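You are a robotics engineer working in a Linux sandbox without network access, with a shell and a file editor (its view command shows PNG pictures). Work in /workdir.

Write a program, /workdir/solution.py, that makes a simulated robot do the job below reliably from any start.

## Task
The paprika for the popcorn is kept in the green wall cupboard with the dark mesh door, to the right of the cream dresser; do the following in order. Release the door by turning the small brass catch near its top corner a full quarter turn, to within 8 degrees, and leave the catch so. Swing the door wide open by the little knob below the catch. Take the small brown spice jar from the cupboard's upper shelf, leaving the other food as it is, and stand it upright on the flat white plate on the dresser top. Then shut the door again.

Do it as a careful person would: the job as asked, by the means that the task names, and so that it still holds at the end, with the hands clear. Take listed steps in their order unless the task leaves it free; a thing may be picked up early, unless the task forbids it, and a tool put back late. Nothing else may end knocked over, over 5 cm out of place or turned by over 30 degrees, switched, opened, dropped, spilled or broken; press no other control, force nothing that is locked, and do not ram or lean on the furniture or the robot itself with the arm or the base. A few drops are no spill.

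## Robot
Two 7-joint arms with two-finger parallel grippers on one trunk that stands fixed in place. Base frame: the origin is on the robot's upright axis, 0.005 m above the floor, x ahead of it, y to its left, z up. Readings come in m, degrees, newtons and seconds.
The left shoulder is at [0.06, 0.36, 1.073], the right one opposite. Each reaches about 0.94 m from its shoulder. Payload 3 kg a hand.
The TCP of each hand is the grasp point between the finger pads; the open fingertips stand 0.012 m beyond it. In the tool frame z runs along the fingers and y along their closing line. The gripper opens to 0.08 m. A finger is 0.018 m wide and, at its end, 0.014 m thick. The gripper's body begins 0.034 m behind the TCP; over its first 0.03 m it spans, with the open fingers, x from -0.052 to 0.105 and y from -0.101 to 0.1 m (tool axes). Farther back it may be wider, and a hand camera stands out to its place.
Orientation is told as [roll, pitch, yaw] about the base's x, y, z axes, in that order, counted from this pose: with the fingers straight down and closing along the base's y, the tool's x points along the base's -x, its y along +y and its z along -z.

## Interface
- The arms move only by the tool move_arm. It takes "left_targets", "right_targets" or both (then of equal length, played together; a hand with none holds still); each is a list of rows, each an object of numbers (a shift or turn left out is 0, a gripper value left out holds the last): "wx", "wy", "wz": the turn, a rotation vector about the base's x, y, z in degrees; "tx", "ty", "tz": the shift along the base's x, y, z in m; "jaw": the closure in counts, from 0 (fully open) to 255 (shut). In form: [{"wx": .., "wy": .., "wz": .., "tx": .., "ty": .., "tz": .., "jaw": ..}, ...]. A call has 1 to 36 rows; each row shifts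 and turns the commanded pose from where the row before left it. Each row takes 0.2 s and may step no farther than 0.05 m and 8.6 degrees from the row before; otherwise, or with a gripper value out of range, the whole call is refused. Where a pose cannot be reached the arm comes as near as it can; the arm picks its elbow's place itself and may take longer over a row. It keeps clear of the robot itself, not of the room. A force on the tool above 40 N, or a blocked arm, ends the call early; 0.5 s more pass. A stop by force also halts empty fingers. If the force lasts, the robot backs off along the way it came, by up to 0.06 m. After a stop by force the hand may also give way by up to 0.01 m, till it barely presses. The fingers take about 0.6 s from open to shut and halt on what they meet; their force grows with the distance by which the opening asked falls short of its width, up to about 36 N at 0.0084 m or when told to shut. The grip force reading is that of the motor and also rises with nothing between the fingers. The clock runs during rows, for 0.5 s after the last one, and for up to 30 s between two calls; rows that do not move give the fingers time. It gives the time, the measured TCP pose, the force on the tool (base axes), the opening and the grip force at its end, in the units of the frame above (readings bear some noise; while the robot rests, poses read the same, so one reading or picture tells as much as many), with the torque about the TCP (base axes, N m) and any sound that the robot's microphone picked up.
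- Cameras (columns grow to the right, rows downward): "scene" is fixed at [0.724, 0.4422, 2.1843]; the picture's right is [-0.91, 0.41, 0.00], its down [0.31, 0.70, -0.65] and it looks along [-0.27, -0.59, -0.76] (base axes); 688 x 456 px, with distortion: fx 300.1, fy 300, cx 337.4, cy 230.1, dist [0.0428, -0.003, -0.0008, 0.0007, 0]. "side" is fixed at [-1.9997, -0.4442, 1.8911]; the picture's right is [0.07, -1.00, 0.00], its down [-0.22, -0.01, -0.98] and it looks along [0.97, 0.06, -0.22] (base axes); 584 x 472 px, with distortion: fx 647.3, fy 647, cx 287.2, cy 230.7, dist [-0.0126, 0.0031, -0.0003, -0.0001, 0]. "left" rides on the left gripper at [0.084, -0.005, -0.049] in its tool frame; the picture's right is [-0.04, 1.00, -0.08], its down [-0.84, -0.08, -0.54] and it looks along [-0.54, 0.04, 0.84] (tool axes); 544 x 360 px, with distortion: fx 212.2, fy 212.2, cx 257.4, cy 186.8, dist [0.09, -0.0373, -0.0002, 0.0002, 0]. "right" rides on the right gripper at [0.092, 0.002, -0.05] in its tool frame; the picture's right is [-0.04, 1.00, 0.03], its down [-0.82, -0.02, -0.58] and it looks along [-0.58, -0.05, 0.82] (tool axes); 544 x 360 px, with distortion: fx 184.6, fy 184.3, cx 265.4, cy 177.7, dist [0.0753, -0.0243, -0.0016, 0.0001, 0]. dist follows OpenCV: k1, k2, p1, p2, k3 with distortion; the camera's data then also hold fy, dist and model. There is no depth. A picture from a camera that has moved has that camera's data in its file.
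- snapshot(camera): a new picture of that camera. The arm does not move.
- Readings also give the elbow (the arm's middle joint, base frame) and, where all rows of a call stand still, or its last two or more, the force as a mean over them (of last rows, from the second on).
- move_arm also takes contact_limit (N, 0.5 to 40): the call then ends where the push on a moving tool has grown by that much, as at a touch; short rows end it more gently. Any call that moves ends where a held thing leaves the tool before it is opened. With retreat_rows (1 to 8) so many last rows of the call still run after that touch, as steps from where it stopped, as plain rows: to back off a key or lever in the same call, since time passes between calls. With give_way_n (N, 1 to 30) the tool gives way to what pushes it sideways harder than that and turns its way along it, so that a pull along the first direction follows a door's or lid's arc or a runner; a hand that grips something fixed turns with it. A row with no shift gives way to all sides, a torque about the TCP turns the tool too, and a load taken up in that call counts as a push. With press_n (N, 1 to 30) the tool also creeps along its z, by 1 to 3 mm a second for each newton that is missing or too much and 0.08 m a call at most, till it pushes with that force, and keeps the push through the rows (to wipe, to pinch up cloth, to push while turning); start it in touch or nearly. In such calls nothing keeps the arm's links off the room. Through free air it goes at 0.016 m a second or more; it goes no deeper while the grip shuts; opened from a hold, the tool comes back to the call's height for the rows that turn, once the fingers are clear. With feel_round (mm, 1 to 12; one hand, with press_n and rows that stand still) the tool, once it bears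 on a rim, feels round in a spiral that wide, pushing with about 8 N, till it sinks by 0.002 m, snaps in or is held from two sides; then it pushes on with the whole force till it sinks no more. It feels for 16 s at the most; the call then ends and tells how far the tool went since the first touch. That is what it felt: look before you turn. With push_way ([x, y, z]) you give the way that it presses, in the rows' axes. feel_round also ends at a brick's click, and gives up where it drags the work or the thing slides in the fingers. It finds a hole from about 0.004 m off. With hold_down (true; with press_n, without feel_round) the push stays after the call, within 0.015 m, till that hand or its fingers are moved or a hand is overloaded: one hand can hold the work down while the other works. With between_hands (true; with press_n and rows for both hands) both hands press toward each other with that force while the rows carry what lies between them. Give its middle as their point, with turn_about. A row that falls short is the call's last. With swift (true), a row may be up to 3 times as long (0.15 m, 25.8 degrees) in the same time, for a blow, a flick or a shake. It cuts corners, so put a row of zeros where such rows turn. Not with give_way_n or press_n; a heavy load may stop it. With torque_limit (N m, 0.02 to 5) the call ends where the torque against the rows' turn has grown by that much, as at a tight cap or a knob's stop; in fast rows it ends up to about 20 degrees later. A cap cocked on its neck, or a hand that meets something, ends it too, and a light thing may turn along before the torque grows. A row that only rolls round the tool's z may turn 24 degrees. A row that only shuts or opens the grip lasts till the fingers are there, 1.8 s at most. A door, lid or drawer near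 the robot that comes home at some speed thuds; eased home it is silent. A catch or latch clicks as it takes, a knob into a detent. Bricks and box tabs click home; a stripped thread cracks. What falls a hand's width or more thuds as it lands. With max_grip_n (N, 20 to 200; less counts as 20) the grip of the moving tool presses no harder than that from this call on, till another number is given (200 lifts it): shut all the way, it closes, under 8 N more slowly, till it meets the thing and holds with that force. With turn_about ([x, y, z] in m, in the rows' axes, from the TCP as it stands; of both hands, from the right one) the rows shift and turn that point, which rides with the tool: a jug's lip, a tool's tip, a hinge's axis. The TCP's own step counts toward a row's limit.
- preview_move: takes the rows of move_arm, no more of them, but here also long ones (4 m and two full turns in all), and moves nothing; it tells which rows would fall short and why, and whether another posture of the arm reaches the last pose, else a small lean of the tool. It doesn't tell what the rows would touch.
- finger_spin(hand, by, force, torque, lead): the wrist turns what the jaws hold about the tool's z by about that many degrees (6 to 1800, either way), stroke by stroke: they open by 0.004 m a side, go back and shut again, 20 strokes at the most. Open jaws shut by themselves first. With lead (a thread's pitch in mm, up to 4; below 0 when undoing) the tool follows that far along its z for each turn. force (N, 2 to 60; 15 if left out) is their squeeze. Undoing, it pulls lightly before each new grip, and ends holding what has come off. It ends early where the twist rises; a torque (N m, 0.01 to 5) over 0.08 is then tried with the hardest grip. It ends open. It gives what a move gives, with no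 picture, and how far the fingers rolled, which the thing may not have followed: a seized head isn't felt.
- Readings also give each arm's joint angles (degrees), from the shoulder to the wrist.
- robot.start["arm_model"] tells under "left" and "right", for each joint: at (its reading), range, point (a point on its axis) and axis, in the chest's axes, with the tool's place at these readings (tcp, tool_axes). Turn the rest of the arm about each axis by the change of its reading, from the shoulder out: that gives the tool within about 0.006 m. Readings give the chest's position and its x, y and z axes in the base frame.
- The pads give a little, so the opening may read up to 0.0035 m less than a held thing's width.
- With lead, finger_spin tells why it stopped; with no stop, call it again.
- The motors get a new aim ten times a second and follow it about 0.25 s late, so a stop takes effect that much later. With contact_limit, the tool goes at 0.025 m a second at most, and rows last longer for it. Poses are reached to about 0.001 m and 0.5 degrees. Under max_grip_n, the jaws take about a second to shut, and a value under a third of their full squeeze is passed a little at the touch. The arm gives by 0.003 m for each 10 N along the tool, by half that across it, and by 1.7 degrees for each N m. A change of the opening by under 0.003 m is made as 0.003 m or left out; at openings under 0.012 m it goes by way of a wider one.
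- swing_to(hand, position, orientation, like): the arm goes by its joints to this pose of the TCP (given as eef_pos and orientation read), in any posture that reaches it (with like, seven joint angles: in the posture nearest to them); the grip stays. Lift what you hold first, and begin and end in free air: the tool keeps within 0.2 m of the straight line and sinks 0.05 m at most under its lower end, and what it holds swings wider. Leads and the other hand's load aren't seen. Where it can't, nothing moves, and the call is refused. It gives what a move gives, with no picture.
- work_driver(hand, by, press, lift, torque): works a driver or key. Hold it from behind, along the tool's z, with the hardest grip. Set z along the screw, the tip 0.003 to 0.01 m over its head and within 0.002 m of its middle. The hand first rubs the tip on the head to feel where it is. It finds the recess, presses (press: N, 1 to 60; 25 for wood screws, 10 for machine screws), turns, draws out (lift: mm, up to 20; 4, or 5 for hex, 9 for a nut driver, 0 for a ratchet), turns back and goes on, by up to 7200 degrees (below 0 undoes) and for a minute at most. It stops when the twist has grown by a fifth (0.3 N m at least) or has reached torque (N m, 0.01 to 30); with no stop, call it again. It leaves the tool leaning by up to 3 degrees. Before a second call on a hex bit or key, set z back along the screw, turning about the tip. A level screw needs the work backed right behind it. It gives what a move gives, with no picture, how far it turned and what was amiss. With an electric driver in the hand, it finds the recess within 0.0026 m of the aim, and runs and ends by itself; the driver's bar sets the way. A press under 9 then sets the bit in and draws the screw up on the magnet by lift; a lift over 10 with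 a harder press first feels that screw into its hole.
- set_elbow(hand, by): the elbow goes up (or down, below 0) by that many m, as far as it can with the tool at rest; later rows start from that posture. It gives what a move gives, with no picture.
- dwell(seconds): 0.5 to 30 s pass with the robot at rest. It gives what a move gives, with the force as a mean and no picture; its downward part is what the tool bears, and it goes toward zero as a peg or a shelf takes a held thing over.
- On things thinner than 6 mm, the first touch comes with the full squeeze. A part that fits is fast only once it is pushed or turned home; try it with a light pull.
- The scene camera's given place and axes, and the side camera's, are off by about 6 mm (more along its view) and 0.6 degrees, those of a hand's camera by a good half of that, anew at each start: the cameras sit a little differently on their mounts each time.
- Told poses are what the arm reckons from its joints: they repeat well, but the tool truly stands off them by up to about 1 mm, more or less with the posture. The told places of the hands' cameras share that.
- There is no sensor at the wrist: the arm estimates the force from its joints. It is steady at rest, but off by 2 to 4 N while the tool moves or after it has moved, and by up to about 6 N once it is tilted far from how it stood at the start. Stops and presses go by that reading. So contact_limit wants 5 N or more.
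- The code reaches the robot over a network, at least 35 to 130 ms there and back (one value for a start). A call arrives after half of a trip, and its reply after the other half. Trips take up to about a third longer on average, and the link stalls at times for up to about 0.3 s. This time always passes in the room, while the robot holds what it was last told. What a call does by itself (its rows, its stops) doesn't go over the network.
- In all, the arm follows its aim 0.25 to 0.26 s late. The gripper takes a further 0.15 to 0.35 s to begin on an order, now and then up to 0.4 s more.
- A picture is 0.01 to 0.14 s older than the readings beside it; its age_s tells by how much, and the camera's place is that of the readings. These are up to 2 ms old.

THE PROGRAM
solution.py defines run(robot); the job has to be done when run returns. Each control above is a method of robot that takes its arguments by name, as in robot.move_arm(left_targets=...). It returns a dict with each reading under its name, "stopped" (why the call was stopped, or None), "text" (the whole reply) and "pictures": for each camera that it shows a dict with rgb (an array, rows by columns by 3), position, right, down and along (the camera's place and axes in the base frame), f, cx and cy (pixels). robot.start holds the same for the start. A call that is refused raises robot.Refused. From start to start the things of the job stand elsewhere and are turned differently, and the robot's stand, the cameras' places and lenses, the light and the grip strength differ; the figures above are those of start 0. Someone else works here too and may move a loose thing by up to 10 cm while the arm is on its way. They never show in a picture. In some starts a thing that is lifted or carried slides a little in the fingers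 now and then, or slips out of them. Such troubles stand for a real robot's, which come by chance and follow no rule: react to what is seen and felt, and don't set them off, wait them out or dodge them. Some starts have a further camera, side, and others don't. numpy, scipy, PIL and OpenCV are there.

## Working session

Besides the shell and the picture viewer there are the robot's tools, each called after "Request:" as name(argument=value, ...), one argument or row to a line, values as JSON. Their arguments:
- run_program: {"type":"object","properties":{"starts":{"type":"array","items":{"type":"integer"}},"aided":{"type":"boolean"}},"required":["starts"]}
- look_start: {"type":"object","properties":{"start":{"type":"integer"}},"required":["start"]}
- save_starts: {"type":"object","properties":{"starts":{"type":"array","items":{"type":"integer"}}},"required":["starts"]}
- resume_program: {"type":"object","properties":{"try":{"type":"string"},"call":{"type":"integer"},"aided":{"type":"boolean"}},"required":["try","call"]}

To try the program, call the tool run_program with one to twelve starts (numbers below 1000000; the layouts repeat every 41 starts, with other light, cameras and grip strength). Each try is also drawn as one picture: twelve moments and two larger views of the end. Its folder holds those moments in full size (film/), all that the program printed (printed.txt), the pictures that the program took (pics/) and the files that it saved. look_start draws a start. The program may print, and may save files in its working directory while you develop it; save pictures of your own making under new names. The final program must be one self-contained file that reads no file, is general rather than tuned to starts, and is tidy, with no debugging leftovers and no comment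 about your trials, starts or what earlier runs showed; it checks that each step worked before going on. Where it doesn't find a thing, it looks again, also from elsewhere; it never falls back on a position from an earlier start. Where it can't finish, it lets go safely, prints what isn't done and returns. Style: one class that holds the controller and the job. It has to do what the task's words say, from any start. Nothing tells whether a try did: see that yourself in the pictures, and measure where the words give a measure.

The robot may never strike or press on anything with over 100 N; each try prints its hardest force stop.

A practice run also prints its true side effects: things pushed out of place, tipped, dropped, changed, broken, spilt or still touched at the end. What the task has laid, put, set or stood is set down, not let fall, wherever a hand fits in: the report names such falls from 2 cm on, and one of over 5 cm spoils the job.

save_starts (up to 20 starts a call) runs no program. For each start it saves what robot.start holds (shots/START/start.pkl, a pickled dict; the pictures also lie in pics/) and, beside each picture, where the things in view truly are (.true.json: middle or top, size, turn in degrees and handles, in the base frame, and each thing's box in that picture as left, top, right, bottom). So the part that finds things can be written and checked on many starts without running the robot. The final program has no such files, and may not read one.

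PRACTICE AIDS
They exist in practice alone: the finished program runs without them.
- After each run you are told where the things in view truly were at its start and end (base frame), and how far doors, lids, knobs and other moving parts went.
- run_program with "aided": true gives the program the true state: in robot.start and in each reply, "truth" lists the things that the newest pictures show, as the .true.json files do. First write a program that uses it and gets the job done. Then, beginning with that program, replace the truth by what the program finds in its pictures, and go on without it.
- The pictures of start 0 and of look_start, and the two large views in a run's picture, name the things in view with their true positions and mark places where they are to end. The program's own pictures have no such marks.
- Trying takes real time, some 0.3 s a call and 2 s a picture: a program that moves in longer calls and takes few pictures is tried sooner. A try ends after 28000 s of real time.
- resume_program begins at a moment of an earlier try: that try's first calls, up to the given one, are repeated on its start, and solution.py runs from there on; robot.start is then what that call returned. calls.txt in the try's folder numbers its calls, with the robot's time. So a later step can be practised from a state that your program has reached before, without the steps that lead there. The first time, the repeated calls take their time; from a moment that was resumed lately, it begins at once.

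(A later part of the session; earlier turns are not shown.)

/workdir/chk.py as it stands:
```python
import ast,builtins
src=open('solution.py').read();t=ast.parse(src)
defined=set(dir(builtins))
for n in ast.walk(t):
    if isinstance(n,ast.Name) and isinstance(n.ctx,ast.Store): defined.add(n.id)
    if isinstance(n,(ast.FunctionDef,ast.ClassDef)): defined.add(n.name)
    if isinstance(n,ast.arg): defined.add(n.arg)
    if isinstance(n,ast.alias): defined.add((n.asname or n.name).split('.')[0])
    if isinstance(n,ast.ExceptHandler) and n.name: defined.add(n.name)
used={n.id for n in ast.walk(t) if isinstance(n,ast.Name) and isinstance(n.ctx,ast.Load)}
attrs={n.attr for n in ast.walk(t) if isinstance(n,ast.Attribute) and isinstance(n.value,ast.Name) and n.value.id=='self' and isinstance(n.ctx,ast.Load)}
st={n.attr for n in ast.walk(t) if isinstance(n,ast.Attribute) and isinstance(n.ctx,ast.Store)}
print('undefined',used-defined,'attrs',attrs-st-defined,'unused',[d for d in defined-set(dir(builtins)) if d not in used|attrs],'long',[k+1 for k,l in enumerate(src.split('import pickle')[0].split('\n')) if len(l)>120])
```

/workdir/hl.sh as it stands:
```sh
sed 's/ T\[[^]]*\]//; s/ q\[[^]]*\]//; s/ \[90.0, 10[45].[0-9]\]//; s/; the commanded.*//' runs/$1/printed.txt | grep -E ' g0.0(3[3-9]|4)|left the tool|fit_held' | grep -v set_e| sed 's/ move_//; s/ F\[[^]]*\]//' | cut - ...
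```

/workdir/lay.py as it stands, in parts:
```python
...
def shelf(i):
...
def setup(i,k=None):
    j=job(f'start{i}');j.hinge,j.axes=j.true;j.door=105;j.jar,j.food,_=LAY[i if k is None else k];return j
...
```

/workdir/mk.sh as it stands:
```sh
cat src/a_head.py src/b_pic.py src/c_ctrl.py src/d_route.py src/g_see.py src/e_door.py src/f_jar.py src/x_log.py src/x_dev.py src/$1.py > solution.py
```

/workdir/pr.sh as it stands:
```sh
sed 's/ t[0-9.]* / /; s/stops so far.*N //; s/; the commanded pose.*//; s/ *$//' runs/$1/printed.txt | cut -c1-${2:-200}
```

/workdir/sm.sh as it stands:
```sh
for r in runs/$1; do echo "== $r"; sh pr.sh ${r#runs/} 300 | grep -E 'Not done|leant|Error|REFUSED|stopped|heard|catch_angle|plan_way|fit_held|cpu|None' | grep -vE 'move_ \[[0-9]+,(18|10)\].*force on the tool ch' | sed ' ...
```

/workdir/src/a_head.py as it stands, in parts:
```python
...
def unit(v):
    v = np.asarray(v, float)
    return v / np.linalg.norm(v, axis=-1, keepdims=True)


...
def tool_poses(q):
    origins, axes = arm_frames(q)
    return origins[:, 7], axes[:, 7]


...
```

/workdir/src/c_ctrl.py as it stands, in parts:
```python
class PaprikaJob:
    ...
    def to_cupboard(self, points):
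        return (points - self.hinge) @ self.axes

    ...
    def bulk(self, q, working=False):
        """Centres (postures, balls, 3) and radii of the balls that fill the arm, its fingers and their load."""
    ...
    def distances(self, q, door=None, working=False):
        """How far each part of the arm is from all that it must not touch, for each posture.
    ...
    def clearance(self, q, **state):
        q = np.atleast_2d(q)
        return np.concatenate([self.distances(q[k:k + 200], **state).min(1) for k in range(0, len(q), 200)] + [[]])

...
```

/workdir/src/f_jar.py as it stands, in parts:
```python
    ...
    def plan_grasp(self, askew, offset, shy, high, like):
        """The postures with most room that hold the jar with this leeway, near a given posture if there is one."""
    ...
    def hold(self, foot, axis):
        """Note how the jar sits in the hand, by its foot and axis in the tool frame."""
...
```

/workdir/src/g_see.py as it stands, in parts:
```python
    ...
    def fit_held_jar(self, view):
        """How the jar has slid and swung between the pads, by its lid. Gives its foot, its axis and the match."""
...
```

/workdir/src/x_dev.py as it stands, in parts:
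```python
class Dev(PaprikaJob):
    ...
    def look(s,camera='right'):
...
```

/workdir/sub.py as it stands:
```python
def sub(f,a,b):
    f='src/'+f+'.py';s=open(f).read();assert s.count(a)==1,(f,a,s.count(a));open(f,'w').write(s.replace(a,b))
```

```bash
cd /workdir && cat lay.py q7.py q16.py nr.py off.py sub.py
```

```text
from off import *
import json,os
np.set_printoptions(precision=3,suppress=True,linewidth=200)
def shelf(i):
    h,C=cup(i);T=sum([json.load(open(f))['things'] for f in glob.glob(f'shots/{i}/pics/*.true.json')],[])
    for f in glob.glob(f'runs/01[4578]_start{i}/snap0*[SV].pkl'): T+=pickle.load(open(f,'rb'))['truth'] or []
    jar=next(t for t in T if t['name']=='spice jar');S={}
    for t in T:
        if t['name']=='dry salami': S[tuple(np.round(t['centre'],2))]=t
    yaw=np.degrees(np.arctan2(C[1,0],C[0,0]));taken=np.zeros(SHELF_GRID.shape[:2],bool)
    for t in S.values():
        c=((t['centre']-h)@C)[:2];a=np.radians(t['yaw']-yaw);u=np.array([np.cos(a),np.sin(a)]);d=SHELF_GRID-c;L=max(t['size'])/2-.015
        taken|=np.linalg.norm(d-np.clip(d@u,-L,L)[...,None]*u,axis=2)<.005
    r=jar['size'][0]/2
    return np.r_[((jar['centre']-h)@C)[:2],r,3.7*r],ndimage.distance_transform_edt(~taken)*SHELF_CELL,len(S)
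if not os.path.exists('lay.pkl'): pickle.dump([shelf(i) for i in range(20)],open('lay.pkl','wb'))
LAY=pickle.load(open('lay.pkl','rb'))
def setup(i,k=None):
    j=job(f'start{i}');j.hinge,j.axes=j.true;j.door=105;j.jar,j.food,_=LAY[i if k is None else k];return j
if __name__=='__main__':
    for i in range(20): j=setup(i);print(i,j.jar,LAY[i][2],j.to_cupboard(SHOULDER),np.linalg.norm(j.to_cupboard(SHOULDER)[:2]-j.jar[:2]).round(3))
from lay import *
for i in map(int,sys.argv[1:]):
    j=setup(i);t=time.time()
    try: w=j.plan_way_in()
    except RuntimeError: print(i,'none',round(time.time()-t));continue
    R=j.axes.T@tool_poses(w[-1])[1][0];m=np.degrees(np.minimum(w-j.low,j.high-w))
    P,r=j.bulk(w);dd=(box_distance(j.to_cupboard(P)@turn('z',j.door),DOOR_BOX)-r).min()
    print(i,len(w),f'clr {j.clearance(w).min():.4f} door {dd:.3f} lim {m.min():.0f} lift {np.abs(self_motion(w)[1]).min():.3f}',np.degrees(w[-1]).round(),'z',R[:,2].round(2),'roll',R[2,1].round(2),round(time.time()-t))
from lay import *
rng=np.random.default_rng(2);cases=[]
while len(cases)<60:
    i,k=rng.integers(20,size=2);p=rng.uniform([.04,-.26],[.2,-.1])
    if LAY[k][1][int(p[0]/.005),int(-p[1]/.005)]>.05: cases.append((int(i),int(k),p))
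S=[(.3,.005,.005,.66),(.3,.014,.005,.66),(.3,.005,.01,.66),(.5,.005,.005,.66),(.3,.005,.005,.85),(.3,.014,.01,.66),(.3,.014,.01,.85),(.5,.014,.01,.66),(.5,.014,.01,.85),(.7,.014,.01,.95),(.5,.014,.016,.85)]
if len(sys.argv)>1:
    out=[]
    for i,k,p in cases[int(sys.argv[1])::2]:
        j=setup(i,k);j.jar=np.r_[p,j.jar[2:]];out.append([*p,*[max([j.clearance(q)[0] for q in j.plan_grasp(*s,None)[:4]]+[-.02]) for s in S]])
    np.save(f'/tmp/r{sys.argv[1]}',out)
else:
    a=np.vstack([np.load(f'/tmp/r{k}.npy') for k in(0,1)])
    for s,c in zip(S,a[:,2:].T): print(s,[int((c>t).sum()) for t in(0,.002,.004,.006)])
from off import *
np.set_printoptions(precision=3,suppress=True,linewidth=200)
run='runs/'+sys.argv[1];j=state(sorted(glob.glob(run+'/snap*J.pkl'))[0]);print(err(j));L=pickle.load(open(run+'/log.pkl','rb'))
T={int(m[1]):float(m[2]) for l in open(run+'/printed.txt') if (m:=re.match(r'\s+(\d+) \S+ \[.*?\] t([\d.]+)',l))}
fit=j.hinge,j.axes
for n in map(int,sys.argv[2:]):
    r=next(x[2] for x in L if x[2]['time_s']==T[n]);j.reading=r;q=j.joints();print(n,'tcp err',(tool_poses(q)[0][0]-j.pose()[0])*1000,'T',r['right_wrist_torque'],'F',np.array(r['right_wrist_force'])@j.axes)
    for nm,(j.hinge,j.axes) in(('fit',fit),('true',j.true)):
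        P,rad=j.bulk(q);P=j.to_cupboard(P[0]);d=box_distance(P,CASE_BOXES)-rad;f=j.from_case(P[None],rad)[0];dd=box_distance(P@turn('z',j.door),DOOR_BOX)-rad
        fr=np.r_[j.ball_frame,[8]*60];B=np.vstack([j.balls,np.zeros((60,4))])
        print('  ',nm,*[f'{t} {x.min()*1000:.1f} f{fr[x.argmin()]} {B[x.argmin(),:3]} at {P[x.argmin()]};' for t,x in(('case',d),('all',f),('door',dd))])
import solution as M, numpy as np, pickle, glob, time, sys, re
from solution import *
from dev import cup
class Replay:
    def __init__(s,i): s.start=pickle.load(open(f'shots/{i%41}/start.pkl','rb'))
    def snapshot(s,camera): return dict(pictures={camera:s.pic})
def job(run):
    i=int(run.split('start')[1].strip('/'));j=M.PaprikaJob(Replay(i));j.true=cup(i%41);j.run_=run;return j
def files(j,tags): return sorted(glob.glob(f'{j.run_}/snap*[{tags}].pkl'))
def view(j,f,hand='right'):
    d=pickle.load(open(f,'rb'));j.robot.pic=d['pic'];j.reading=d['s'];j.aim=j.pose();v=j.look(hand);v['truth']=d['truth'];v['file']=f;return v
def locate(j,fs):
    vs=[view(j,f) for f in fs];p,sc=j.spot_door(vs[0]);j.hinge,j.axes,j.mount=p[:3],turn('z',p[3]),np.zeros(6);j.sc=sc
    j.fit_cupboard(vs[:1]);return j.fit_cupboard(vs)
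def err(j):
    h,C=j.true;return np.r_[(j.hinge-h)@C*1000,(j.to_base(CATCH)-h-C@CATCH)@C*1000].round(1)
import os
def ready(run):
    j=job(run);f=run+'/cal.npy'
    if not os.path.exists(f):
        locate(j,files(j,'V')+files(j,'A')[:2]+files(j,'C'));np.save(f,np.r_[j.hinge,j.axes.ravel(),j.mount])
    x=np.load(f);j.hinge,j.axes,j.mount=x[:3],x[3:12].reshape(3,3),x[12:];return j
def thing(v,name): return next((t for t in v['truth'] or [] if t['name']==name),None)
def gam(v,sc=1): return cv2.resize((255*(v['rgb'][:,:,::-1]/255.)**.65).astype(np.uint8),None,fx=sc,fy=sc,interpolation=cv2.INTER_CUBIC)
def state(f):
    run=f.rsplit('/',1)[0];j=job(run);d=pickle.load(open(f,'rb'));j.__dict__.update(d['state']);j.reading=d['s'];j.aim=j.pose();j.truth=d['truth'];return j
def sub(f,a,b):
    f='src/'+f+'.py';s=open(f).read();assert s.count(a)==1,(f,a,s.count(a));open(f,'w').write(s.replace(a,b))
```

```bash
cd /workdir && export OMP_NUM_THREADS=1 OPENBLAS_NUM_THREADS=1 && python lay.py && cat > q17.py <<'E'
from lay import *
for i in map(int,sys.argv[1:]):
    j=setup(i);print('layout',i,j.jar)
    for s in [(.3,.005,.005,.66),(.5,.014,.01,.85),(.9,.03,.02,1)]:
        G=j.plan_grasp(*s,None)
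        G=sorted(G,key=lambda q:-j.clearance(q)[0])[:3]
        for q in G:
            d=j.distances(q)[0];P,r=j.bulk(q);P=j.to_cupboard(P[0]);fr=np.r_[j.ball_frame,[8]*60]
            R=j.axes.T@tool_poses(q)[1][0]
            print(' ',s,f'{d.min():.4f}',np.degrees(q).round(),'z',R[:,2].round(2),'roll',R[2,1].round(2),'cam',R[2,0].round(1))
            seen=set()
            for k in np.argsort(d)[:8]:
                if d[k]<d.min()+.003: print('      ',f'{d[k]:.4f}',*(('f',fr[k],P[k]) if k<len(P) else (['self','q1','q2','q3','q4','q5','q6','q7','stretch','up'][k-len(P)],)))
E
python q17.py 3 13
```

```text
0 [ 0.172 -0.045  0.022  0.081] 3 [-0.131  0.451 -0.122] 0.582
1 [ 0.081 -0.045  0.022  0.081] 3 [-0.261  0.471 -0.135] 0.619
2 [ 0.056 -0.071  0.021  0.08 ] 3 [-0.185  0.407 -0.125] 0.535
3 [ 0.153 -0.25   0.021  0.078] 3 [-0.24   0.473 -0.125] 0.823
4 [ 0.143 -0.089  0.021  0.076] 3 [-0.195  0.49  -0.12 ] 0.671
5 [ 0.162 -0.133  0.022  0.083] 3 [-0.212  0.462 -0.118] 0.702
6 [ 0.046 -0.122  0.02   0.074] 3 [-0.17   0.419 -0.12 ] 0.582
7 [ 0.106 -0.206  0.02   0.074] 3 [-0.24   0.406 -0.133] 0.702
8 [ 0.082 -0.109  0.021  0.08 ] 3 [-0.25   0.396 -0.136] 0.605
9 [ 0.15  -0.244  0.019  0.072] 3 [-0.255  0.431 -0.118] 0.786
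10 [ 0.115 -0.188  0.022  0.081] 3 [-0.187  0.42  -0.122] 0.679
11 [ 0.147 -0.058  0.022  0.081] 3 [-0.228  0.437 -0.134] 0.62
12 [ 0.098 -0.084  0.019  0.072] 3 [-0.143  0.469 -0.119] 0.604
13 [ 0.055 -0.174  0.022  0.081] 3 [-0.267  0.463 -0.134] 0.714
14 [ 0.113 -0.064  0.022  0.081] 3 [-0.16   0.431 -0.133] 0.566
15 [ 0.055 -0.07   0.02   0.074] 3 [-0.153  0.459 -0.129] 0.569
16 [ 0.11  -0.085  0.022  0.081] 3 [-0.195  0.457 -0.129] 0.622
17 [ 0.313 -0.054  0.021  0.078] 3 [-0.131  0.481 -0.131] 0.695
18 [ 0.117 -0.206  0.022  0.083] 3 [-0.169  0.477 -0.123] 0.741
19 [ 0.041 -0.117  0.02   0.074] 3 [-0.203  0.46  -0.133] 0.627
layout 3 [ 0.153 -0.25   0.021  0.078]
  (0.3, 0.005, 0.005, 0.66) -0.0337 [ 152.  -68.   62.   50.  113.   57. -185.] z [ 0.42 -0.85 -0.31] roll -0.24 cam 0.9
       -0.0337 f 5 [ 0.076 -0.034  0.243]
       -0.0329 f 2 [-0.029  0.269  0.019]
       -0.0310 f 3 [-0.031  0.28   0.035]
  (0.3, 0.005, 0.005, 0.66) -0.0337 [ 152.  -69.   62.   50.  113.   57. -185.] z [ 0.42 -0.85 -0.31] roll -0.23 cam 0.9
       -0.0337 f 5 [ 0.076 -0.034  0.243]
       -0.0329 f 2 [-0.029  0.269  0.019]
       -0.0310 f 3 [-0.031  0.28   0.035]
  (0.3, 0.005, 0.005, 0.66) -0.0345 [  97.  -49. -109.   34.  -68.   51. -148.] z [ 0.42 -0.81 -0.42] roll -0.23 cam 0.9
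       -0.0345 f 5 [ 0.026 -0.067  0.272]
       -0.0337 f 5 [ 0.039 -0.057  0.268]
       -0.0325 f 4 [-0.039  0.086  0.184]
  (0.5, 0.014, 0.01, 0.85) -0.0290 [ -26.   67. -117.   51.  113.   58. -187.] z [ 0.45 -0.83 -0.33] roll -0.24 cam 0.9
       -0.0290 f 5 [ 0.077 -0.027  0.248]
       -0.0273 f 2 [-0.025  0.275  0.022]
       -0.0263 f 3 [-0.027  0.287  0.039]
  (0.5, 0.014, 0.01, 0.85) -0.0290 [ 153.  -69.   61.   51.  115.   59. -187.] z [ 0.45 -0.83 -0.33] roll -0.23 cam 0.9
       -0.0290 f 5 [ 0.077 -0.027  0.248]
       -0.0280 f 2 [-0.026  0.273  0.02 ]
       -0.0260 f 3 [-0.027  0.285  0.036]
  (0.5, 0.014, 0.01, 0.85) -0.0324 [ -86.   57.  101.   40. -107.   63. -149.] z [ 0.3  -0.87 -0.4 ] roll -0.01 cam 0.9
       -0.0324 f 4 [-0.037  0.076  0.163]
       -0.0322 f 5 [ 0.042 -0.047  0.281]
       -0.0315 f 4 [ 0.111 -0.003  0.238]
  (0.9, 0.03, 0.02, 1) -0.0303 [  92.  -62.  -69.   47. -118.   66. -148.] z [ 0.31 -0.87 -0.38] roll 0.02 cam 0.9
       -0.0303 f 4 [-0.038  0.074  0.154]
       -0.0297 f 4 [0.001 0.063 0.15 ]
  (0.9, 0.03, 0.02, 1) -0.0303 [ -88.   61.  111.   47. -117.   66. -148.] z [ 0.31 -0.87 -0.38] roll 0.01 cam 0.9
       -0.0303 f 4 [-0.038  0.074  0.154]
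       -0.0297 f 4 [0.001 0.063 0.15 ]
  (0.9, 0.03, 0.02, 1) -0.0319 [  98.  -62.  -70.   34. -103.   59. -147.] z [ 0.49 -0.77 -0.41] roll -0.32 cam 0.9
       -0.0319 f 5 [ 0.028 -0.069  0.268]
       -0.0312 f 5 [ 0.042 -0.058  0.264]
       -0.0310 f 4 [-0.036  0.068  0.156]
       -0.0295 f 4 [-0.001  0.072  0.177]
       -0.0290 f 4 [ 0.1   -0.013  0.249]
layout 13 [ 0.055 -0.174  0.022  0.081]
  (0.3, 0.005, 0.005, 0.66) -0.0152 [  -6.   66. -115.   57.   28.   63. -119.] z [-0.54 -0.81 -0.21] roll -0.3 cam 0.9
       -0.0152 f 4 [0.19  0.016 0.191]
       -0.0148 f 7 [ 0.017 -0.084  0.256]
       -0.0129 f 3 [-0.033  0.36   0.079]
  (0.3, 0.005, 0.005, 0.66) -0.0169 [  -2.   62. -108.   61.   11.   56. -146.] z [-0.57 -0.81 -0.09] roll 0.3 cam 0.9
       -0.0169 f 4 [0.174 0.014 0.172]
       -0.0162 f 7 [ 0.016 -0.086  0.294]
       -0.0149 f 3 [-0.038  0.369  0.088]
  (0.3, 0.005, 0.005, 0.66) -0.0214 [ 140.  -88.   -1.   56.  111.   95. -131.] z [-0.51 -0.82 -0.25] roll -0.3 cam 0.9
       -0.0214 f 4 [0.204 0.01  0.199]
       -0.0211 f 7 [ 0.013 -0.086  0.255]
  (0.5, 0.014, 0.01, 0.85) -0.0074 [  -7.   68. -120.   59.   42.   60. -115.] z [-0.44 -0.87 -0.22] roll -0.5 cam 0.8
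       -0.0074 f 4 [0.189 0.024 0.21 ]
       -0.0071 f 7 [ 0.02  -0.087  0.254]
       -0.0046 f 7 [ 0.03  -0.089  0.239]
  (0.5, 0.014, 0.01, 0.85) -0.0074 [  -6.   68. -120.   59.   41.   60. -115.] z [-0.44 -0.87 -0.22] roll -0.5 cam 0.8
       -0.0074 f 4 [0.189 0.024 0.21 ]
       -0.0070 f 7 [ 0.02  -0.087  0.254]
       -0.0046 f 7 [ 0.03  -0.089  0.239]
  (0.5, 0.014, 0.01, 0.85) -0.0114 [ 143.  -89.    5.   60.  110.   88. -123.] z [-0.41 -0.89 -0.22] roll -0.5 cam 0.8
       -0.0114 f 7 [ 0.018 -0.09   0.252]
       -0.0114 f 4 [0.198 0.02  0.211]
       -0.0090 f 7 [ 0.028 -0.09   0.237]
       -0.0090 f 3 [-0.019  0.228 -0.041]
       -0.0087 f 8 [ 0.034 -0.154  0.251]
  (0.9, 0.03, 0.02, 1) 0.0019 [  -6.   70. -124.   62.   47.   57. -110.] z [-0.4  -0.9  -0.18] roll -0.64 cam 0.7
       0.0019 f 4 [0.188 0.033 0.219]
       0.0035 f 7 [ 0.026 -0.081  0.256]
       0.0037 f 7 [ 0.037 -0.084  0.243]
       0.0042 f 2 [-0.024  0.373 -0.023]
       0.0042 f 2 [-0.014  0.352 -0.007]
       0.0046 f 7 [ 0.051 -0.056  0.261]
  (0.9, 0.03, 0.02, 1) -0.0011 [   0.   65. -113.   66.   25.   51. -116.] z [-0.45 -0.88 -0.13] roll -0.38 cam 0.9
       -0.0011 f 4 [0.183 0.03  0.185]
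       0.0005 f 3 [-0.026  0.385  0.081]
       0.0006 f 7 [ 0.024 -0.082  0.259]
  (0.9, 0.03, 0.02, 1) -0.0306 [  87.  -44.  -87.   69. -132.   91. -107.] z [-0.38 -0.92 -0.08] roll 0.0 cam 1.0
       -0.0306 f 4 [-0.019  0.078  0.151]
       -0.0303 f 4 [-0.01   0.101  0.153]
       -0.0293 f 4 [-0.     0.069  0.153]
       -0.0288 f 4 [-0.029  0.108  0.152]
```

```bash
cd /workdir && export OMP_NUM_THREADS=1 OPENBLAS_NUM_THREADS=1 && cat > e1.py <<'E'
from sub import sub
sub('a_head','''GRASPS = [(0.02, 2e-4, 0.005, 0.66, 0.012), (0.1, 0.005, 0.005, 0.66, 0.009), (0.3, 0.005, 0.005, 0.66, 0.007),
          (0.3, 0.008, 0.007, 0.85, 0.006), (0.15, 0.008, 0.016, 0.85, 0.005), (0.5, 0.008, 0.007, 0.85, 0.003),
          (0.35, 0.012, 0.016, 0.85, 0)]
FIRM_GRIP = 0.009                                            # farther short than this, only the fingertips hold
''','''GRASPS = [(0.02, 2e-4, 0.005, 0.66, 0.012), (0.1, 0.005, 0.005, 0.66, 0.009), (0.3, 0.005, 0.005, 0.66, 0.005),
          (0.3, 0.008, 0.007, 0.85, 0.003), (0.5, 0.012, 0.01, 0.85, 0)]
FIRM_GRIP = 0.33, 0.009                                      # more askew or short than this, the jar isn't lifted
''')
sub('f_jar','''            firm = foot @ unit(np.cross(rotation[2], [0, 1, 0])) < FIRM_GRIP
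''','''            short = foot @ unit(np.cross(rotation[2], [0, 1, 0]))
            firm = np.less([abs(rotation[2, 1]), short], FIRM_GRIP).all()
''')
sub('f_jar','''                self.hold(foot, rotation[2])
''','''                axis = unit(np.clip(rotation[2], [-1, -0.25, -1], [1, 0.25, 1]))
                self.hold(foot, axis)
''')
sub('f_jar','''        """Slide the jar, if the fingertips pinch it, a little towards the front of the shelf."""''','''        """Slide the jar, if the fingers pinch it, a little towards the front of the shelf."""''')
sub('f_jar','''            self.hold(foot, axis)
        elif match > 0.4:
            self.hold(self.held[0] + (foot - self.held[0]) @ axis * axis, self.held[1])
''','''            self.hold((foot + slid) / 2, unit(axis + self.held[1]))
        elif match > 0.4:
            self.hold(slid, self.held[1])
''')
sub('f_jar','''        foot, axis, match = self.fit_held_jar(self.look())
''','''        foot, axis, match = self.fit_held_jar(self.look())
        slid = self.held[0] + (foot - self.held[0]) @ axis * axis
''')
sub('f_jar','np.linalg.norm(seen - plate) < 0.025','np.linalg.norm(seen - plate) < 0.03')
E
python e1.py && sh mk.sh x_t6 && python chk.py
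```

```text
undefined set() attrs set() unused ['run', '_', '__init__', '__getattr__'] long [109, 516, 905]
```

Request:
run_program(
  starts=[0,1,2,4,19],
  aided=true,
)

```text
start 0: the program ran to its end; ended at 260 s after 113 calls; force stops 0; side effects: none; picture: runs/026_start0/film.png
truly, at the start (base frame, m): meat safe catch middle [0.557, -0.83, 1.495], turned to -0.0 degrees (shut 0.0, open 90.0); meat safe door middle [0.36, -0.838, 1.415], turned to 0.0 degrees (shut 0.0, open 105.0); spice jar middle [0.334, -0.873, 1.464], turned -70.0 degrees; enamel plate middle [0.633, 0.046, 0.865], turned -3.0 degrees; cheese wheel middle [0.301, -0.924, 1.249], turned -172.0 degrees; grater crank middle [0.677, 0.424, 0.943], turned to 0.0 degrees (shut 0.0, open 360.0); dry salami middle [0.464, -0.905, 1.445], turned 174.0 degrees; sunflower oil bottle middle [0.945, 0.327, 1.552], turned -93.0 degrees; ham sandwich middle [0.467, -0.961, 1.228]
truly, at the end (base frame, m): meat safe catch middle [0.572, -0.831, 1.511], turned to 90.0 degrees (shut 0.0, open 90.0); meat safe door middle [0.36, -0.838, 1.415], turned to -0.0 degrees (shut 0.0, open 105.0); spice jar middle [0.629, 0.042, 0.9], turned 11.0 degrees; enamel plate middle [0.633, 0.046, 0.865], turned -3.0 degrees; dry salami middle [0.464, -0.905, 1.445], turned 174.0 degrees; dry salami middle [0.467, -0.988, 1.445], turned 179.0 degrees; grater crank middle [0.677, 0.424, 0.943], turned to 0.0 degrees (shut 0.0, open 360.0); cheese wheel middle [0.301, -0.924, 1.249], turned -172.0 degrees; ham sandwich middle [0.467, -0.961, 1.228]; napkin ring drawer middle [0.87, -0.586, 1.311], slid to 0.0 (shut 0.0, open 0.122); tea ball drawer middle [0.863, -0.698, 1.311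], slid to 0.0 (shut 0.0, open 0.122); sunflower oil bottle middle [0.945, 0.327, 1.552], turned -93.0 degrees; enamel mug middle [0.816, -0.363, 1.435], turned -179.0 degrees
truly, parts that move: meat safe catch turns from 0 (shut) to 90 (open) degrees: -0 at the start, -0 to 90 on the way, 90 at the end; meat safe door turns from 0 (shut) to 105 (open) degrees: 0 at the start, 0 to 105 on the way, -0 at the end; grater crank turns from 0 (shut) to 360 (open) degrees: 0 at the start, 0 to 0 on the way, 0 at the end; dial scale pan slides from 0 (shut) to 30 (open) mm: 0 at the start, 0 to 0 on the way, 0 at the end; egg cup drawer slides from 0 (shut) to 122 (open) mm: 0 at the start, 0 to 0 on the way, 0 at the end; napkin ring drawer slides from 0 (shut) to 122 (open) mm: 0 at the start, 0 to 0 on the way, 0 at the end; tea ball drawer slides from 0 (shut) to 122 (open) mm: 0 at the start, 0 to 0 on the way, 0 at the end; calendar weekday dial turns from 0 (shut) to 270 (open) degrees: 246.6 at the start, 246.6 to 246.6 on the way, 246.6 at the end

start 1: the program ran to its end; ended at 344 s after 125 calls; force stops 0; side effects: none; picture: runs/026_start1/film.png
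truly, at the start (base frame, m): meat safe catch middle [0.75, -0.761, 1.508], turned to -0.0 degrees (shut 0.0, open 90.0); meat safe door middle [0.557, -0.798, 1.428], turned to 0.0 degrees (shut 0.0, open 105.0); spice jar middle [0.446, -0.844, 1.477], turned -140.0 degrees; enamel plate middle [0.698, 0.116, 0.878], turned 5.0 degrees; cheese wheel middle [0.498, -0.979, 1.261], turned 171.0 degrees; grater crank middle [0.685, 0.497, 0.956], turned to 0.0 degrees (shut 0.0, open 360.0); sandwich press lid middle [0.032, -0.828, 0.951], turned to -0.0 degrees (shut 0.0, open 100.0); left shutter middle [0.089, -0.99, 1.658], turned to 166.0 degrees (shut 0.0, open 170.0); lard pot middle [0.935, 0.564, 1.446], turned -85.0 degrees; lard pot lid middle [0.935, 0.564, 1.461], turned -85.0 degrees
truly, at the end (base frame, m): meat safe catch middle [0.766, -0.759, 1.523], turned to 90.0 degrees (shut 0.0, open 90.0); meat safe door middle [0.557, -0.798, 1.428], turned to 0.0 degrees (shut 0.0, open 105.0); spice jar middle [0.692, 0.119, 0.913], turned -31.0 degrees; enamel plate middle [0.698, 0.116, 0.878], turned 5.0 degrees; dry salami middle [0.661, -0.859, 1.456], turned 158.0 degrees; grater crank middle [0.685, 0.497, 0.956], turned to 0.0 degrees (shut 0.0, open 360.0); dry salami middle [0.642, -0.954, 1.456], turned -177.0 degrees; ham sandwich middle [0.681, -0.904, 1.241]; napkin ring drawer middle [1.025, -0.473, 1.324], slid to 0.0 (shut 0.0, open 0.122); tea ball drawer middle [1.035, -0.586, 1.324], slid to 0.0 (shut 0.0, open 0.122); lard pot middle [0.935, 0.564, 1.446], turned -85.0 degrees; lard pot lid middle [0.935, 0.564, 1.461], turned -85.0 degrees; enamel mug middle [0.977, -0.278, 1.448], turned -91.0 degrees
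truly, parts that move: meat safe catch turns from 0 (shut) to 90 (open) degrees: -0 at the start, -0 to 90 on the way, 90 at the end; meat safe door turns from 0 (shut) to 105 (open) degrees: 0 at the start, 0 to 105 on the way, 0 at the end; grater crank turns from 0 (shut) to 360 (open) degrees: 0 at the start, 0 to 0 on the way, 0 at the end; sandwich press lid turns from 0 (shut) to 100 (open) degrees: -0 at the start, -0 to -0 on the way, -0 at the end; left shutter turns from 0 (shut) to 170 (open) degrees: 166 at the start, 166 to 166 on the way, 166 at the end; egg cup drawer slides from 0 (shut) to 122 (open) mm: 0 at the start, 0 to 0 on the way, 0 at the end; napkin ring drawer slides from 0 (shut) to 122 (open) mm: 0 at the start, 0 to 0 on the way, 0 at the end; dial scale pan slides from 0 (shut) to 30 (open) mm: 0 at the start, 0 to 0 on the way, 0 at the end

start 2: the program ran to its end; ended at 366 s after 138 calls; force stops 0; side effects: none; picture: runs/026_start2/film.png
truly, at the start (base frame, m): meat safe catch middle [0.667, -0.707, 1.498], turned to -0.0 degrees (shut 0.0, open 90.0); meat safe door middle [0.474, -0.743, 1.417], turned to 0.0 degrees (shut 0.0, open 105.0); spice jar middle [0.34, -0.816, 1.466], turned -104.0 degrees; enamel plate middle [0.62, 0.17, 0.868], turned 5.0 degrees; dial scale pan middle [0.76, -0.39, 1.056], slid to 0.0 (shut 0.0, open 0.03); egg cup drawer middle [0.934, -0.309, 1.314], slid to 0.0 (shut 0.0, open 0.122); napkin ring drawer middle [0.943, -0.421, 1.314], slid to 0.0 (shut 0.0, open 0.122); cake candle drawer middle [0.925, -0.196, 1.314], slid to 0.0 (shut 0.0, open 0.122); mould drawer middle [0.898, 0.141, 1.314], slid to 0.0 (shut 0.0, open 0.122); enamel mug middle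 [0.892, -0.19, 1.438], turned -154.0 degrees; lard pot middle [0.86, 0.616, 1.435], turned -85.0 degrees; enamel mug middle [0.869, 0.11, 1.438], turned -135.0 degrees; grater crank middle [0.61, 0.551, 0.945], turned to 0.0 degrees (shut 0.0, open 360.0); sunflower oil bottle middle [0.89, 0.493, 1.554], turned -85.0 degrees; lard pot lid middle [0.86, 0.616, 1.451], turned -85.0 degrees; tea ball drawer middle [0.952, -0.534, 1.314], slid to 0.0 (shut 0.0, open 0.122)
truly, at the end (base frame, m): meat safe catch middle [0.682, -0.706, 1.513], turned to 90.0 degrees (shut 0.0, open 90.0); meat safe door middle [0.474, -0.743, 1.417], turned to -0.0 degrees (shut 0.0, open 105.0); spice jar middle [0.62, 0.175, 0.902], turned 20.0 degrees; enamel plate middle [0.62, 0.17, 0.868], turned 5.0 degrees; dry salami middle [0.549, -0.816, 1.447], turned 168.0 degrees; mould drawer middle [0.898, 0.141, 1.314], slid to 0.0 (shut 0.0, open 0.122); dry salami middle [0.578, -0.907, 1.447], turned -176.0 degrees; lard pot middle [0.86, 0.616, 1.435], turned -85.0 degrees; enamel mug middle [0.869, 0.11, 1.438], turned -135.0 degrees; grater crank middle [0.61, 0.551, 0.945], turned to 0.0 degrees (shut 0.0, open 360.0); sunflower oil bottle middle [0.89, 0.493, 1.554], turned -85.0 degrees; ham sandwich middle [0.597, -0.85, 1.231]; lard pot lid middle [0.86, 0.616, 1.451], turned -85.0 degrees; bench light switch middle [0.985, 0.31, 1.201], turned to 30.0 degrees (shut -30.0, open 30.0); napkin ring drawer middle [0.943, -0.421, 1.314], slid to 0.0 (shut 0.0, open 0.122); tea ball drawer middle [0.952, -0.534, 1.314], slid to 0.0 (shut 0.0, open 0.122)
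truly, parts that move: meat safe catch turns from 0 (shut) to 90 (open) degrees: -0 at the start, -0 to 90 on the way, 90 at the end; meat safe door turns from 0 (shut) to 105 (open) degrees: 0 at the start, 0 to 105 on the way, -0 at the end; dial scale pan slides from 0 (shut) to 30 (open) mm: 0 at the start, 0 to 0 on the way, 0 at the end; egg cup drawer slides from 0 (shut) to 122 (open) mm: 0 at the start, 0 to 0 on the way, 0 at the end; napkin ring drawer slides from 0 (shut) to 122 (open) mm: 0 at the start, 0 to 0 on the way, 0 at the end; cake candle drawer slides from 0 (shut) to 122 (open) mm: 0 at the start, 0 to 0 on the way, 0 at the end; mould drawer slides from 0 (shut) to 122 (open) mm: 0 at the start, 0 to 0 on the way, 0 at the end; grater crank turns from 0 (shut) to 360 (open) degrees: 0 at the start, 0 to 0 on the way, 0 at the end

start 4: the program ran to its end; ended at 315 s after 130 calls; force stops 0; side effects: none; picture: runs/026_start4/film.png
truly, at the start (base frame, m): meat safe catch middle [0.612, -0.878, 1.493], turned to -0.0 degrees (shut 0.0, open 90.0); meat safe door middle [0.415, -0.885, 1.412], turned to 0.0 degrees (shut 0.0, open 105.0); spice jar middle [0.358, -0.961, 1.459], turned 2.0 degrees; enamel plate middle [0.697, -0.003, 0.863], turned -4.0 degrees; cheese wheel middle [0.354, -1.078, 1.245], turned 178.0 degrees; grater crank middle [0.744, 0.374, 0.94], turned to 0.0 degrees (shut 0.0, open 360.0); dry salami middle [0.52, -0.973, 1.441], turned 156.0 degrees; ham sandwich middle [0.521, -1.008, 1.226]; dry salami middle [0.474, -1.046, 1.441], turned 174.0 degrees; lard pot middle [1.001, 0.402, 1.43], turned -94.0 degrees
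truly, at the end (base frame, m): meat safe catch middle [0.627, -0.879, 1.508], turned to 90.0 degrees (shut 0.0, open 90.0); meat safe door middle [0.415, -0.885, 1.412], turned to -0.0 degrees (shut 0.0, open 105.0); spice jar middle [0.691, 0.009, 0.895], turned 76.0 degrees; enamel plate middle [0.697, -0.003, 0.863], turned -4.0 degrees; dry salami middle [0.52, -0.973, 1.441], turned 156.0 degrees; dry salami middle [0.473, -1.046, 1.441], turned 174.0 degrees; grater crank middle [0.744, 0.374, 0.94], turned to 0.0 degrees (shut 0.0, open 360.0); ham sandwich middle [0.521, -1.008, 1.226]; napkin ring drawer middle [0.928, -0.637, 1.309], slid to 0.0 (shut 0.0, open 0.122); tea ball drawer middle [0.92, -0.749, 1.309], slid to 0.0 (shut 0.0, open 0.122); lard pot middle [1.001, 0.402, 1.43], turned -94.0 degrees
truly, parts that move: meat safe catch turns from 0 (shut) to 90 (open) degrees: -0 at the start, -0 to 90 on the way, 90 at the end; meat safe door turns from 0 (shut) to 105 (open) degrees: 0 at the start, 0 to 105 on the way, -0 at the end; grater crank turns from 0 (shut) to 360 (open) degrees: 0 at the start, 0 to 0 on the way, 0 at the end; tea ball drawer slides from 0 (shut) to 122 (open) mm: 0 at the start, 0 to 0 on the way, 0 at the end; napkin ring drawer slides from 0 (shut) to 122 (open) mm: 0 at the start, 0 to 0 on the way, 0 at the end; calendar weekday dial turns from 0 (shut) to 270 (open) degrees: 136.8 at the start, 136.8 to 136.8 on the way, 136.8 at the end; dial scale pan slides from 0 (shut) to 30 (open) mm: 0 at the start, 0 to 0 on the way, 0 at the end; calendar month dial turns from 0 (shut) to 308 (open) degrees: 198.7 at the start, 198.7 to 198.7 on the way, 198.7 at the end

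start 19: the program ran to its end; ended at 364 s after 147 calls; force stops 0; side effects: none; picture: runs/026_start19/film.png
truly, at the start (base frame, m): meat safe catch middle [0.648, -0.818, 1.506], turned to -0.0 degrees (shut 0.0, open 90.0); meat safe door middle [0.452, -0.835, 1.426], turned to 0.0 degrees (shut 0.0, open 105.0); spice jar middle [0.295, -0.941, 1.471], turned -180.0 degrees; enamel plate middle [0.651, -0.033, 0.876], turned -4.0 degrees; cheese wheel middle [0.42, -1.011, 1.256], turned -158.0 degrees; dry salami middle [0.505, -0.897, 1.455], turned 168.0 degrees; grater crank middle [0.716, 0.439, 0.954], turned to 0.0 degrees (shut 0.0, open 360.0); ham sandwich middle [0.564, -0.954, 1.239]; lard pot middle [0.971, 0.479, 1.444], turned -91.0 degrees; lard pot lid middle [0.971, 0.479, 1.459], turned -91.0 degrees; sandwich press lid middle [-0.074, -0.809, 0.949], turned to -0.0 degrees (shut 0.0, open 100.0)
truly, at the end (base frame, m): meat safe catch middle [0.663, -0.819, 1.522], turned to 90.0 degrees (shut 0.0, open 90.0); meat safe door middle [0.452, -0.835, 1.426], turned to -0.0 degrees (shut 0.0, open 105.0); spice jar middle [0.666, -0.014, 0.907], turned -79.0 degrees; enamel plate middle [0.651, -0.033, 0.876], turned -4.0 degrees; dry salami middle [0.505, -0.897, 1.455], turned 168.0 degrees; grater crank middle [0.716, 0.439, 0.954], turned to 0.0 degrees (shut 0.0, open 360.0); dry salami middle [0.539, -1.009, 1.455], turned 179.0 degrees; ham sandwich middle [0.564, -0.954, 1.239]; napkin ring drawer middle [0.951, -0.562, 1.322], slid to 0.0 (shut 0.0, open 0.122); tea ball drawer middle [0.949, -0.674, 1.322], slid to 0.0 (shut 0.0, open 0.122); lard pot middle [0.971, 0.479, 1.444], turned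 -91.0 degrees; lard pot lid middle [0.971, 0.479, 1.459], turned -91.0 degrees; egg cup drawer middle [0.953, -0.449, 1.322], slid to 0.0 (shut 0.0, open 0.122)
truly, parts that move: meat safe catch turns from 0 (shut) to 90 (open) degrees: -0 at the start, -0 to 90 on the way, 90 at the end; meat safe door turns from 0 (shut) to 105 (open) degrees: 0 at the start, 0 to 105 on the way, -0 at the end; grater crank turns from 0 (shut) to 360 (open) degrees: 0 at the start, 0 to 0 on the way, 0 at the end; sandwich press lid turns from 0 (shut) to 100 (open) degrees: -0 at the start, -0 to -0 on the way, -0 at the end; tea ball drawer slides from 0 (shut) to 122 (open) mm: 0 at the start, 0 to 0 on the way, 0 at the end; napkin ring drawer slides from 0 (shut) to 122 (open) mm: 0 at the start, 0 to 0 on the way, 0 at the end; calendar weekday dial turns from 0 (shut) to 270 (open) degrees: 97.7 at the start, 97.7 to 97.7 on the way, 97.7 at the end; calendar month dial turns from 0 (shut) to 308 (open) degrees: 187.1 at the start, 187.1 to 187.1 on the way, 187.1 at the end
```

```bash
cd /workdir && sh sm.sh '026_*'; for s in 0 1 2 4 19; do grep spot_plate runs/026_start$s/printed.txt | tr '\n' ';'; echo; done; sh hl.sh 026_start19
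```

```text
== runs/026_start0
ca [-2. 0.92];ca [88. 0.92];pw 0.0267 [ 0.9438 -0.02 -0.3298];pw 0.0262 [ 0.9369 -0.02 -0.3489];pw 0.0263 [ 0.9398 -0.02 -0.3412];pw 0.0263 [ 0.9406 -0.02 -0.3389];fit_held_jar 0.69 foot [-0.0077 -0.0004 -0.0044] swing 6; 78 move_ [36,5] F[-1,0,-0.6] g0.0423 [90.0, 105.0] stopped in row 35 force;ca [88. 0.84];cpu 27.581253401;
== runs/026_start1
ca [-3. 0.97];ca [90. 0.96];pw 0.0230 [ 0.9636 -0.02 -0.2666];pw 0.0235 [ 0.9638 -0.02 -0.2658];pw 0.0233 [ 0.9631 -0.02 -0.2682];pw 0.0235 [ 0.9635 -0.02 -0.2671];fit_held_jar 0.62 foot [-0.0042 -0.0021 -0.0017] swing 2; 93 move_ [36,5] F[-0.5,0,2.8] g0.0434 [90.0, 105.0] stopped in row 36 force;ca [89. 0.93];cpu 31.90369414;
== runs/026_start19
ca [-2. 0.95];ca [94. 0.87];pw 0.0033 [ 0.9085 -0.3 -0.2908];pw 0.0033 [ 0.911 -0.3 -0.2828];pw 0.0036 [ 0.9095 -0.3 -0.2879];pw 0.0036 [ 0.9098 -0.3 -0.2867];fit_held_jar 0.55 foot [-0.0093 -0.0211 0.0052] swing 11; 98 move_ [10,5] F[-1.1,0.3,0.5] g0.0383 [90.0, 105.0] stopped in row 4 force;ca [84. 0.86];cpu 35.230001771;
== runs/026_start2
ca [-1. 0.94];ca [92. 0.87];pw 0.0110 [ 0.8926 -0.1 -0.4397];pw 0.0137 [ 0.8956 -0.1 -0.4335];pw 0.0131 [ 0.8946 -0.1 -0.4355];pw 0.0127 [ 0.8948 -0.1 -0.435 ];fit_held_jar 0.62 foot [-0.0119 -0.011 0.0066] swing 9; 97 move_ [36,5] F[-0.6,2,3.9] g0.0426 [90.0, 105.0] stopped in row 35 force;ca [89. 0.82];cpu 53.215235464;
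== runs/026_start4
ca [-3. 0.96];ca [88. 0.95];pw 0.0266 [ 0.858 -0.02 -0.5133];pw 0.0271 [ 0.8618 -0.02 -0.5069];pw 0.0269 [ 0.8471 -0.02 -0.5311];pw 0.0266 [ 0.8494 -0.02 -0.5273];fit_held_jar 0.59 foot [-0.0042 -0.0014 -0.0028] swing 4; 97 move_ [36,5] F[-1.4,-1.2,0.8] g0.0406 [90.0, 105.0] stopped in row 33 force;ca [86. 0.88];cpu 29.168921609;
spot_plate 0.89 [0.6286 0.0421 0.8596];spot_plate 0.87 [0.6301 0.0401 0.8566];spot_plate 0.88 [0.6288 0.043  0.8588];spot_plate 0.88 [0.6266 0.0437 0.8619];
spot_plate 0.89 [0.6923 0.1165 0.8721];spot_plate 0.87 [0.6919 0.1174 0.8733];spot_plate 0.84 [0.6955 0.1152 0.8704];spot_plate 0.81 [0.6924 0.1171 0.8729];
spot_plate 0.93 [0.6171 0.1679 0.8619];spot_plate 0.83 [0.6159 0.1755 0.8628];spot_plate 0.84 [0.6135 0.1725 0.8645];spot_plate 0.91 [0.6201 0.1697 0.8614];
spot_plate 0.87 [0.6902 0.0068 0.857 ];spot_plate 0.83 [0.6896 0.0084 0.8598];spot_plate 0.86 [0.6911 0.0081 0.8576];spot_plate 0.84 [0.6897 0.0017 0.8544];
spot_plate 0.75 [ 0.6501 -0.026   0.8715];spot_plate 0.72 [ 0.6565 -0.0194  0.8682];spot_plate 0.91 [ 0.6557 -0.0314  0.8692];spot_plate 0.92 [ 0.6535 -0.029   0.8731];
  78 [3,200] t203.5 p[0.306,-0.9438,1.4881] g0.0396
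  79 [1,12] t204.3 p[0.3064,-0.9442,1.4896] g0.0396
  80 [2,12] t206.3 p[0.312,-0.9184,1.4989] g0.0396
  81 [1,12] t207.2 p[0.3113,-0.9089,1.4996] g0.0396
  82 [5,12] t210.1 p[0.3387,-0.8607,1.5125] g0.0396
  83 [4,12] t213.1 p[0.3689,-0.8083,1.5167] g0.0389
  85 [3,12] t216.0 p[0.3756,-0.7723,1.5202] g0.0389
  88 [23] t223.5 p[0.6254,-0.2085,1.3795] g0.0389
  91 [15] t229.0 p[0.655,-0.0139,1.0144] g0.0383
fit_held_jar 0.55 foot [-0.0093 -0.0211  0.0052] swing 11
  94 [3] t230.8 p[0.6533,-0.0139,0.9832] g0.0383
  95 [3,8] t232.2 p[0.6535,-0.0137,0.9635] g0.0383
  97 [36,5] t240.2 p[0.6536,-0.0144,0.9278] g0.0383
  98 [10,5] t241.5 p[0.6535,-0.0143,0.9278] g0.0383 stopped in row 4 (right hand): the force on the tool chang
```

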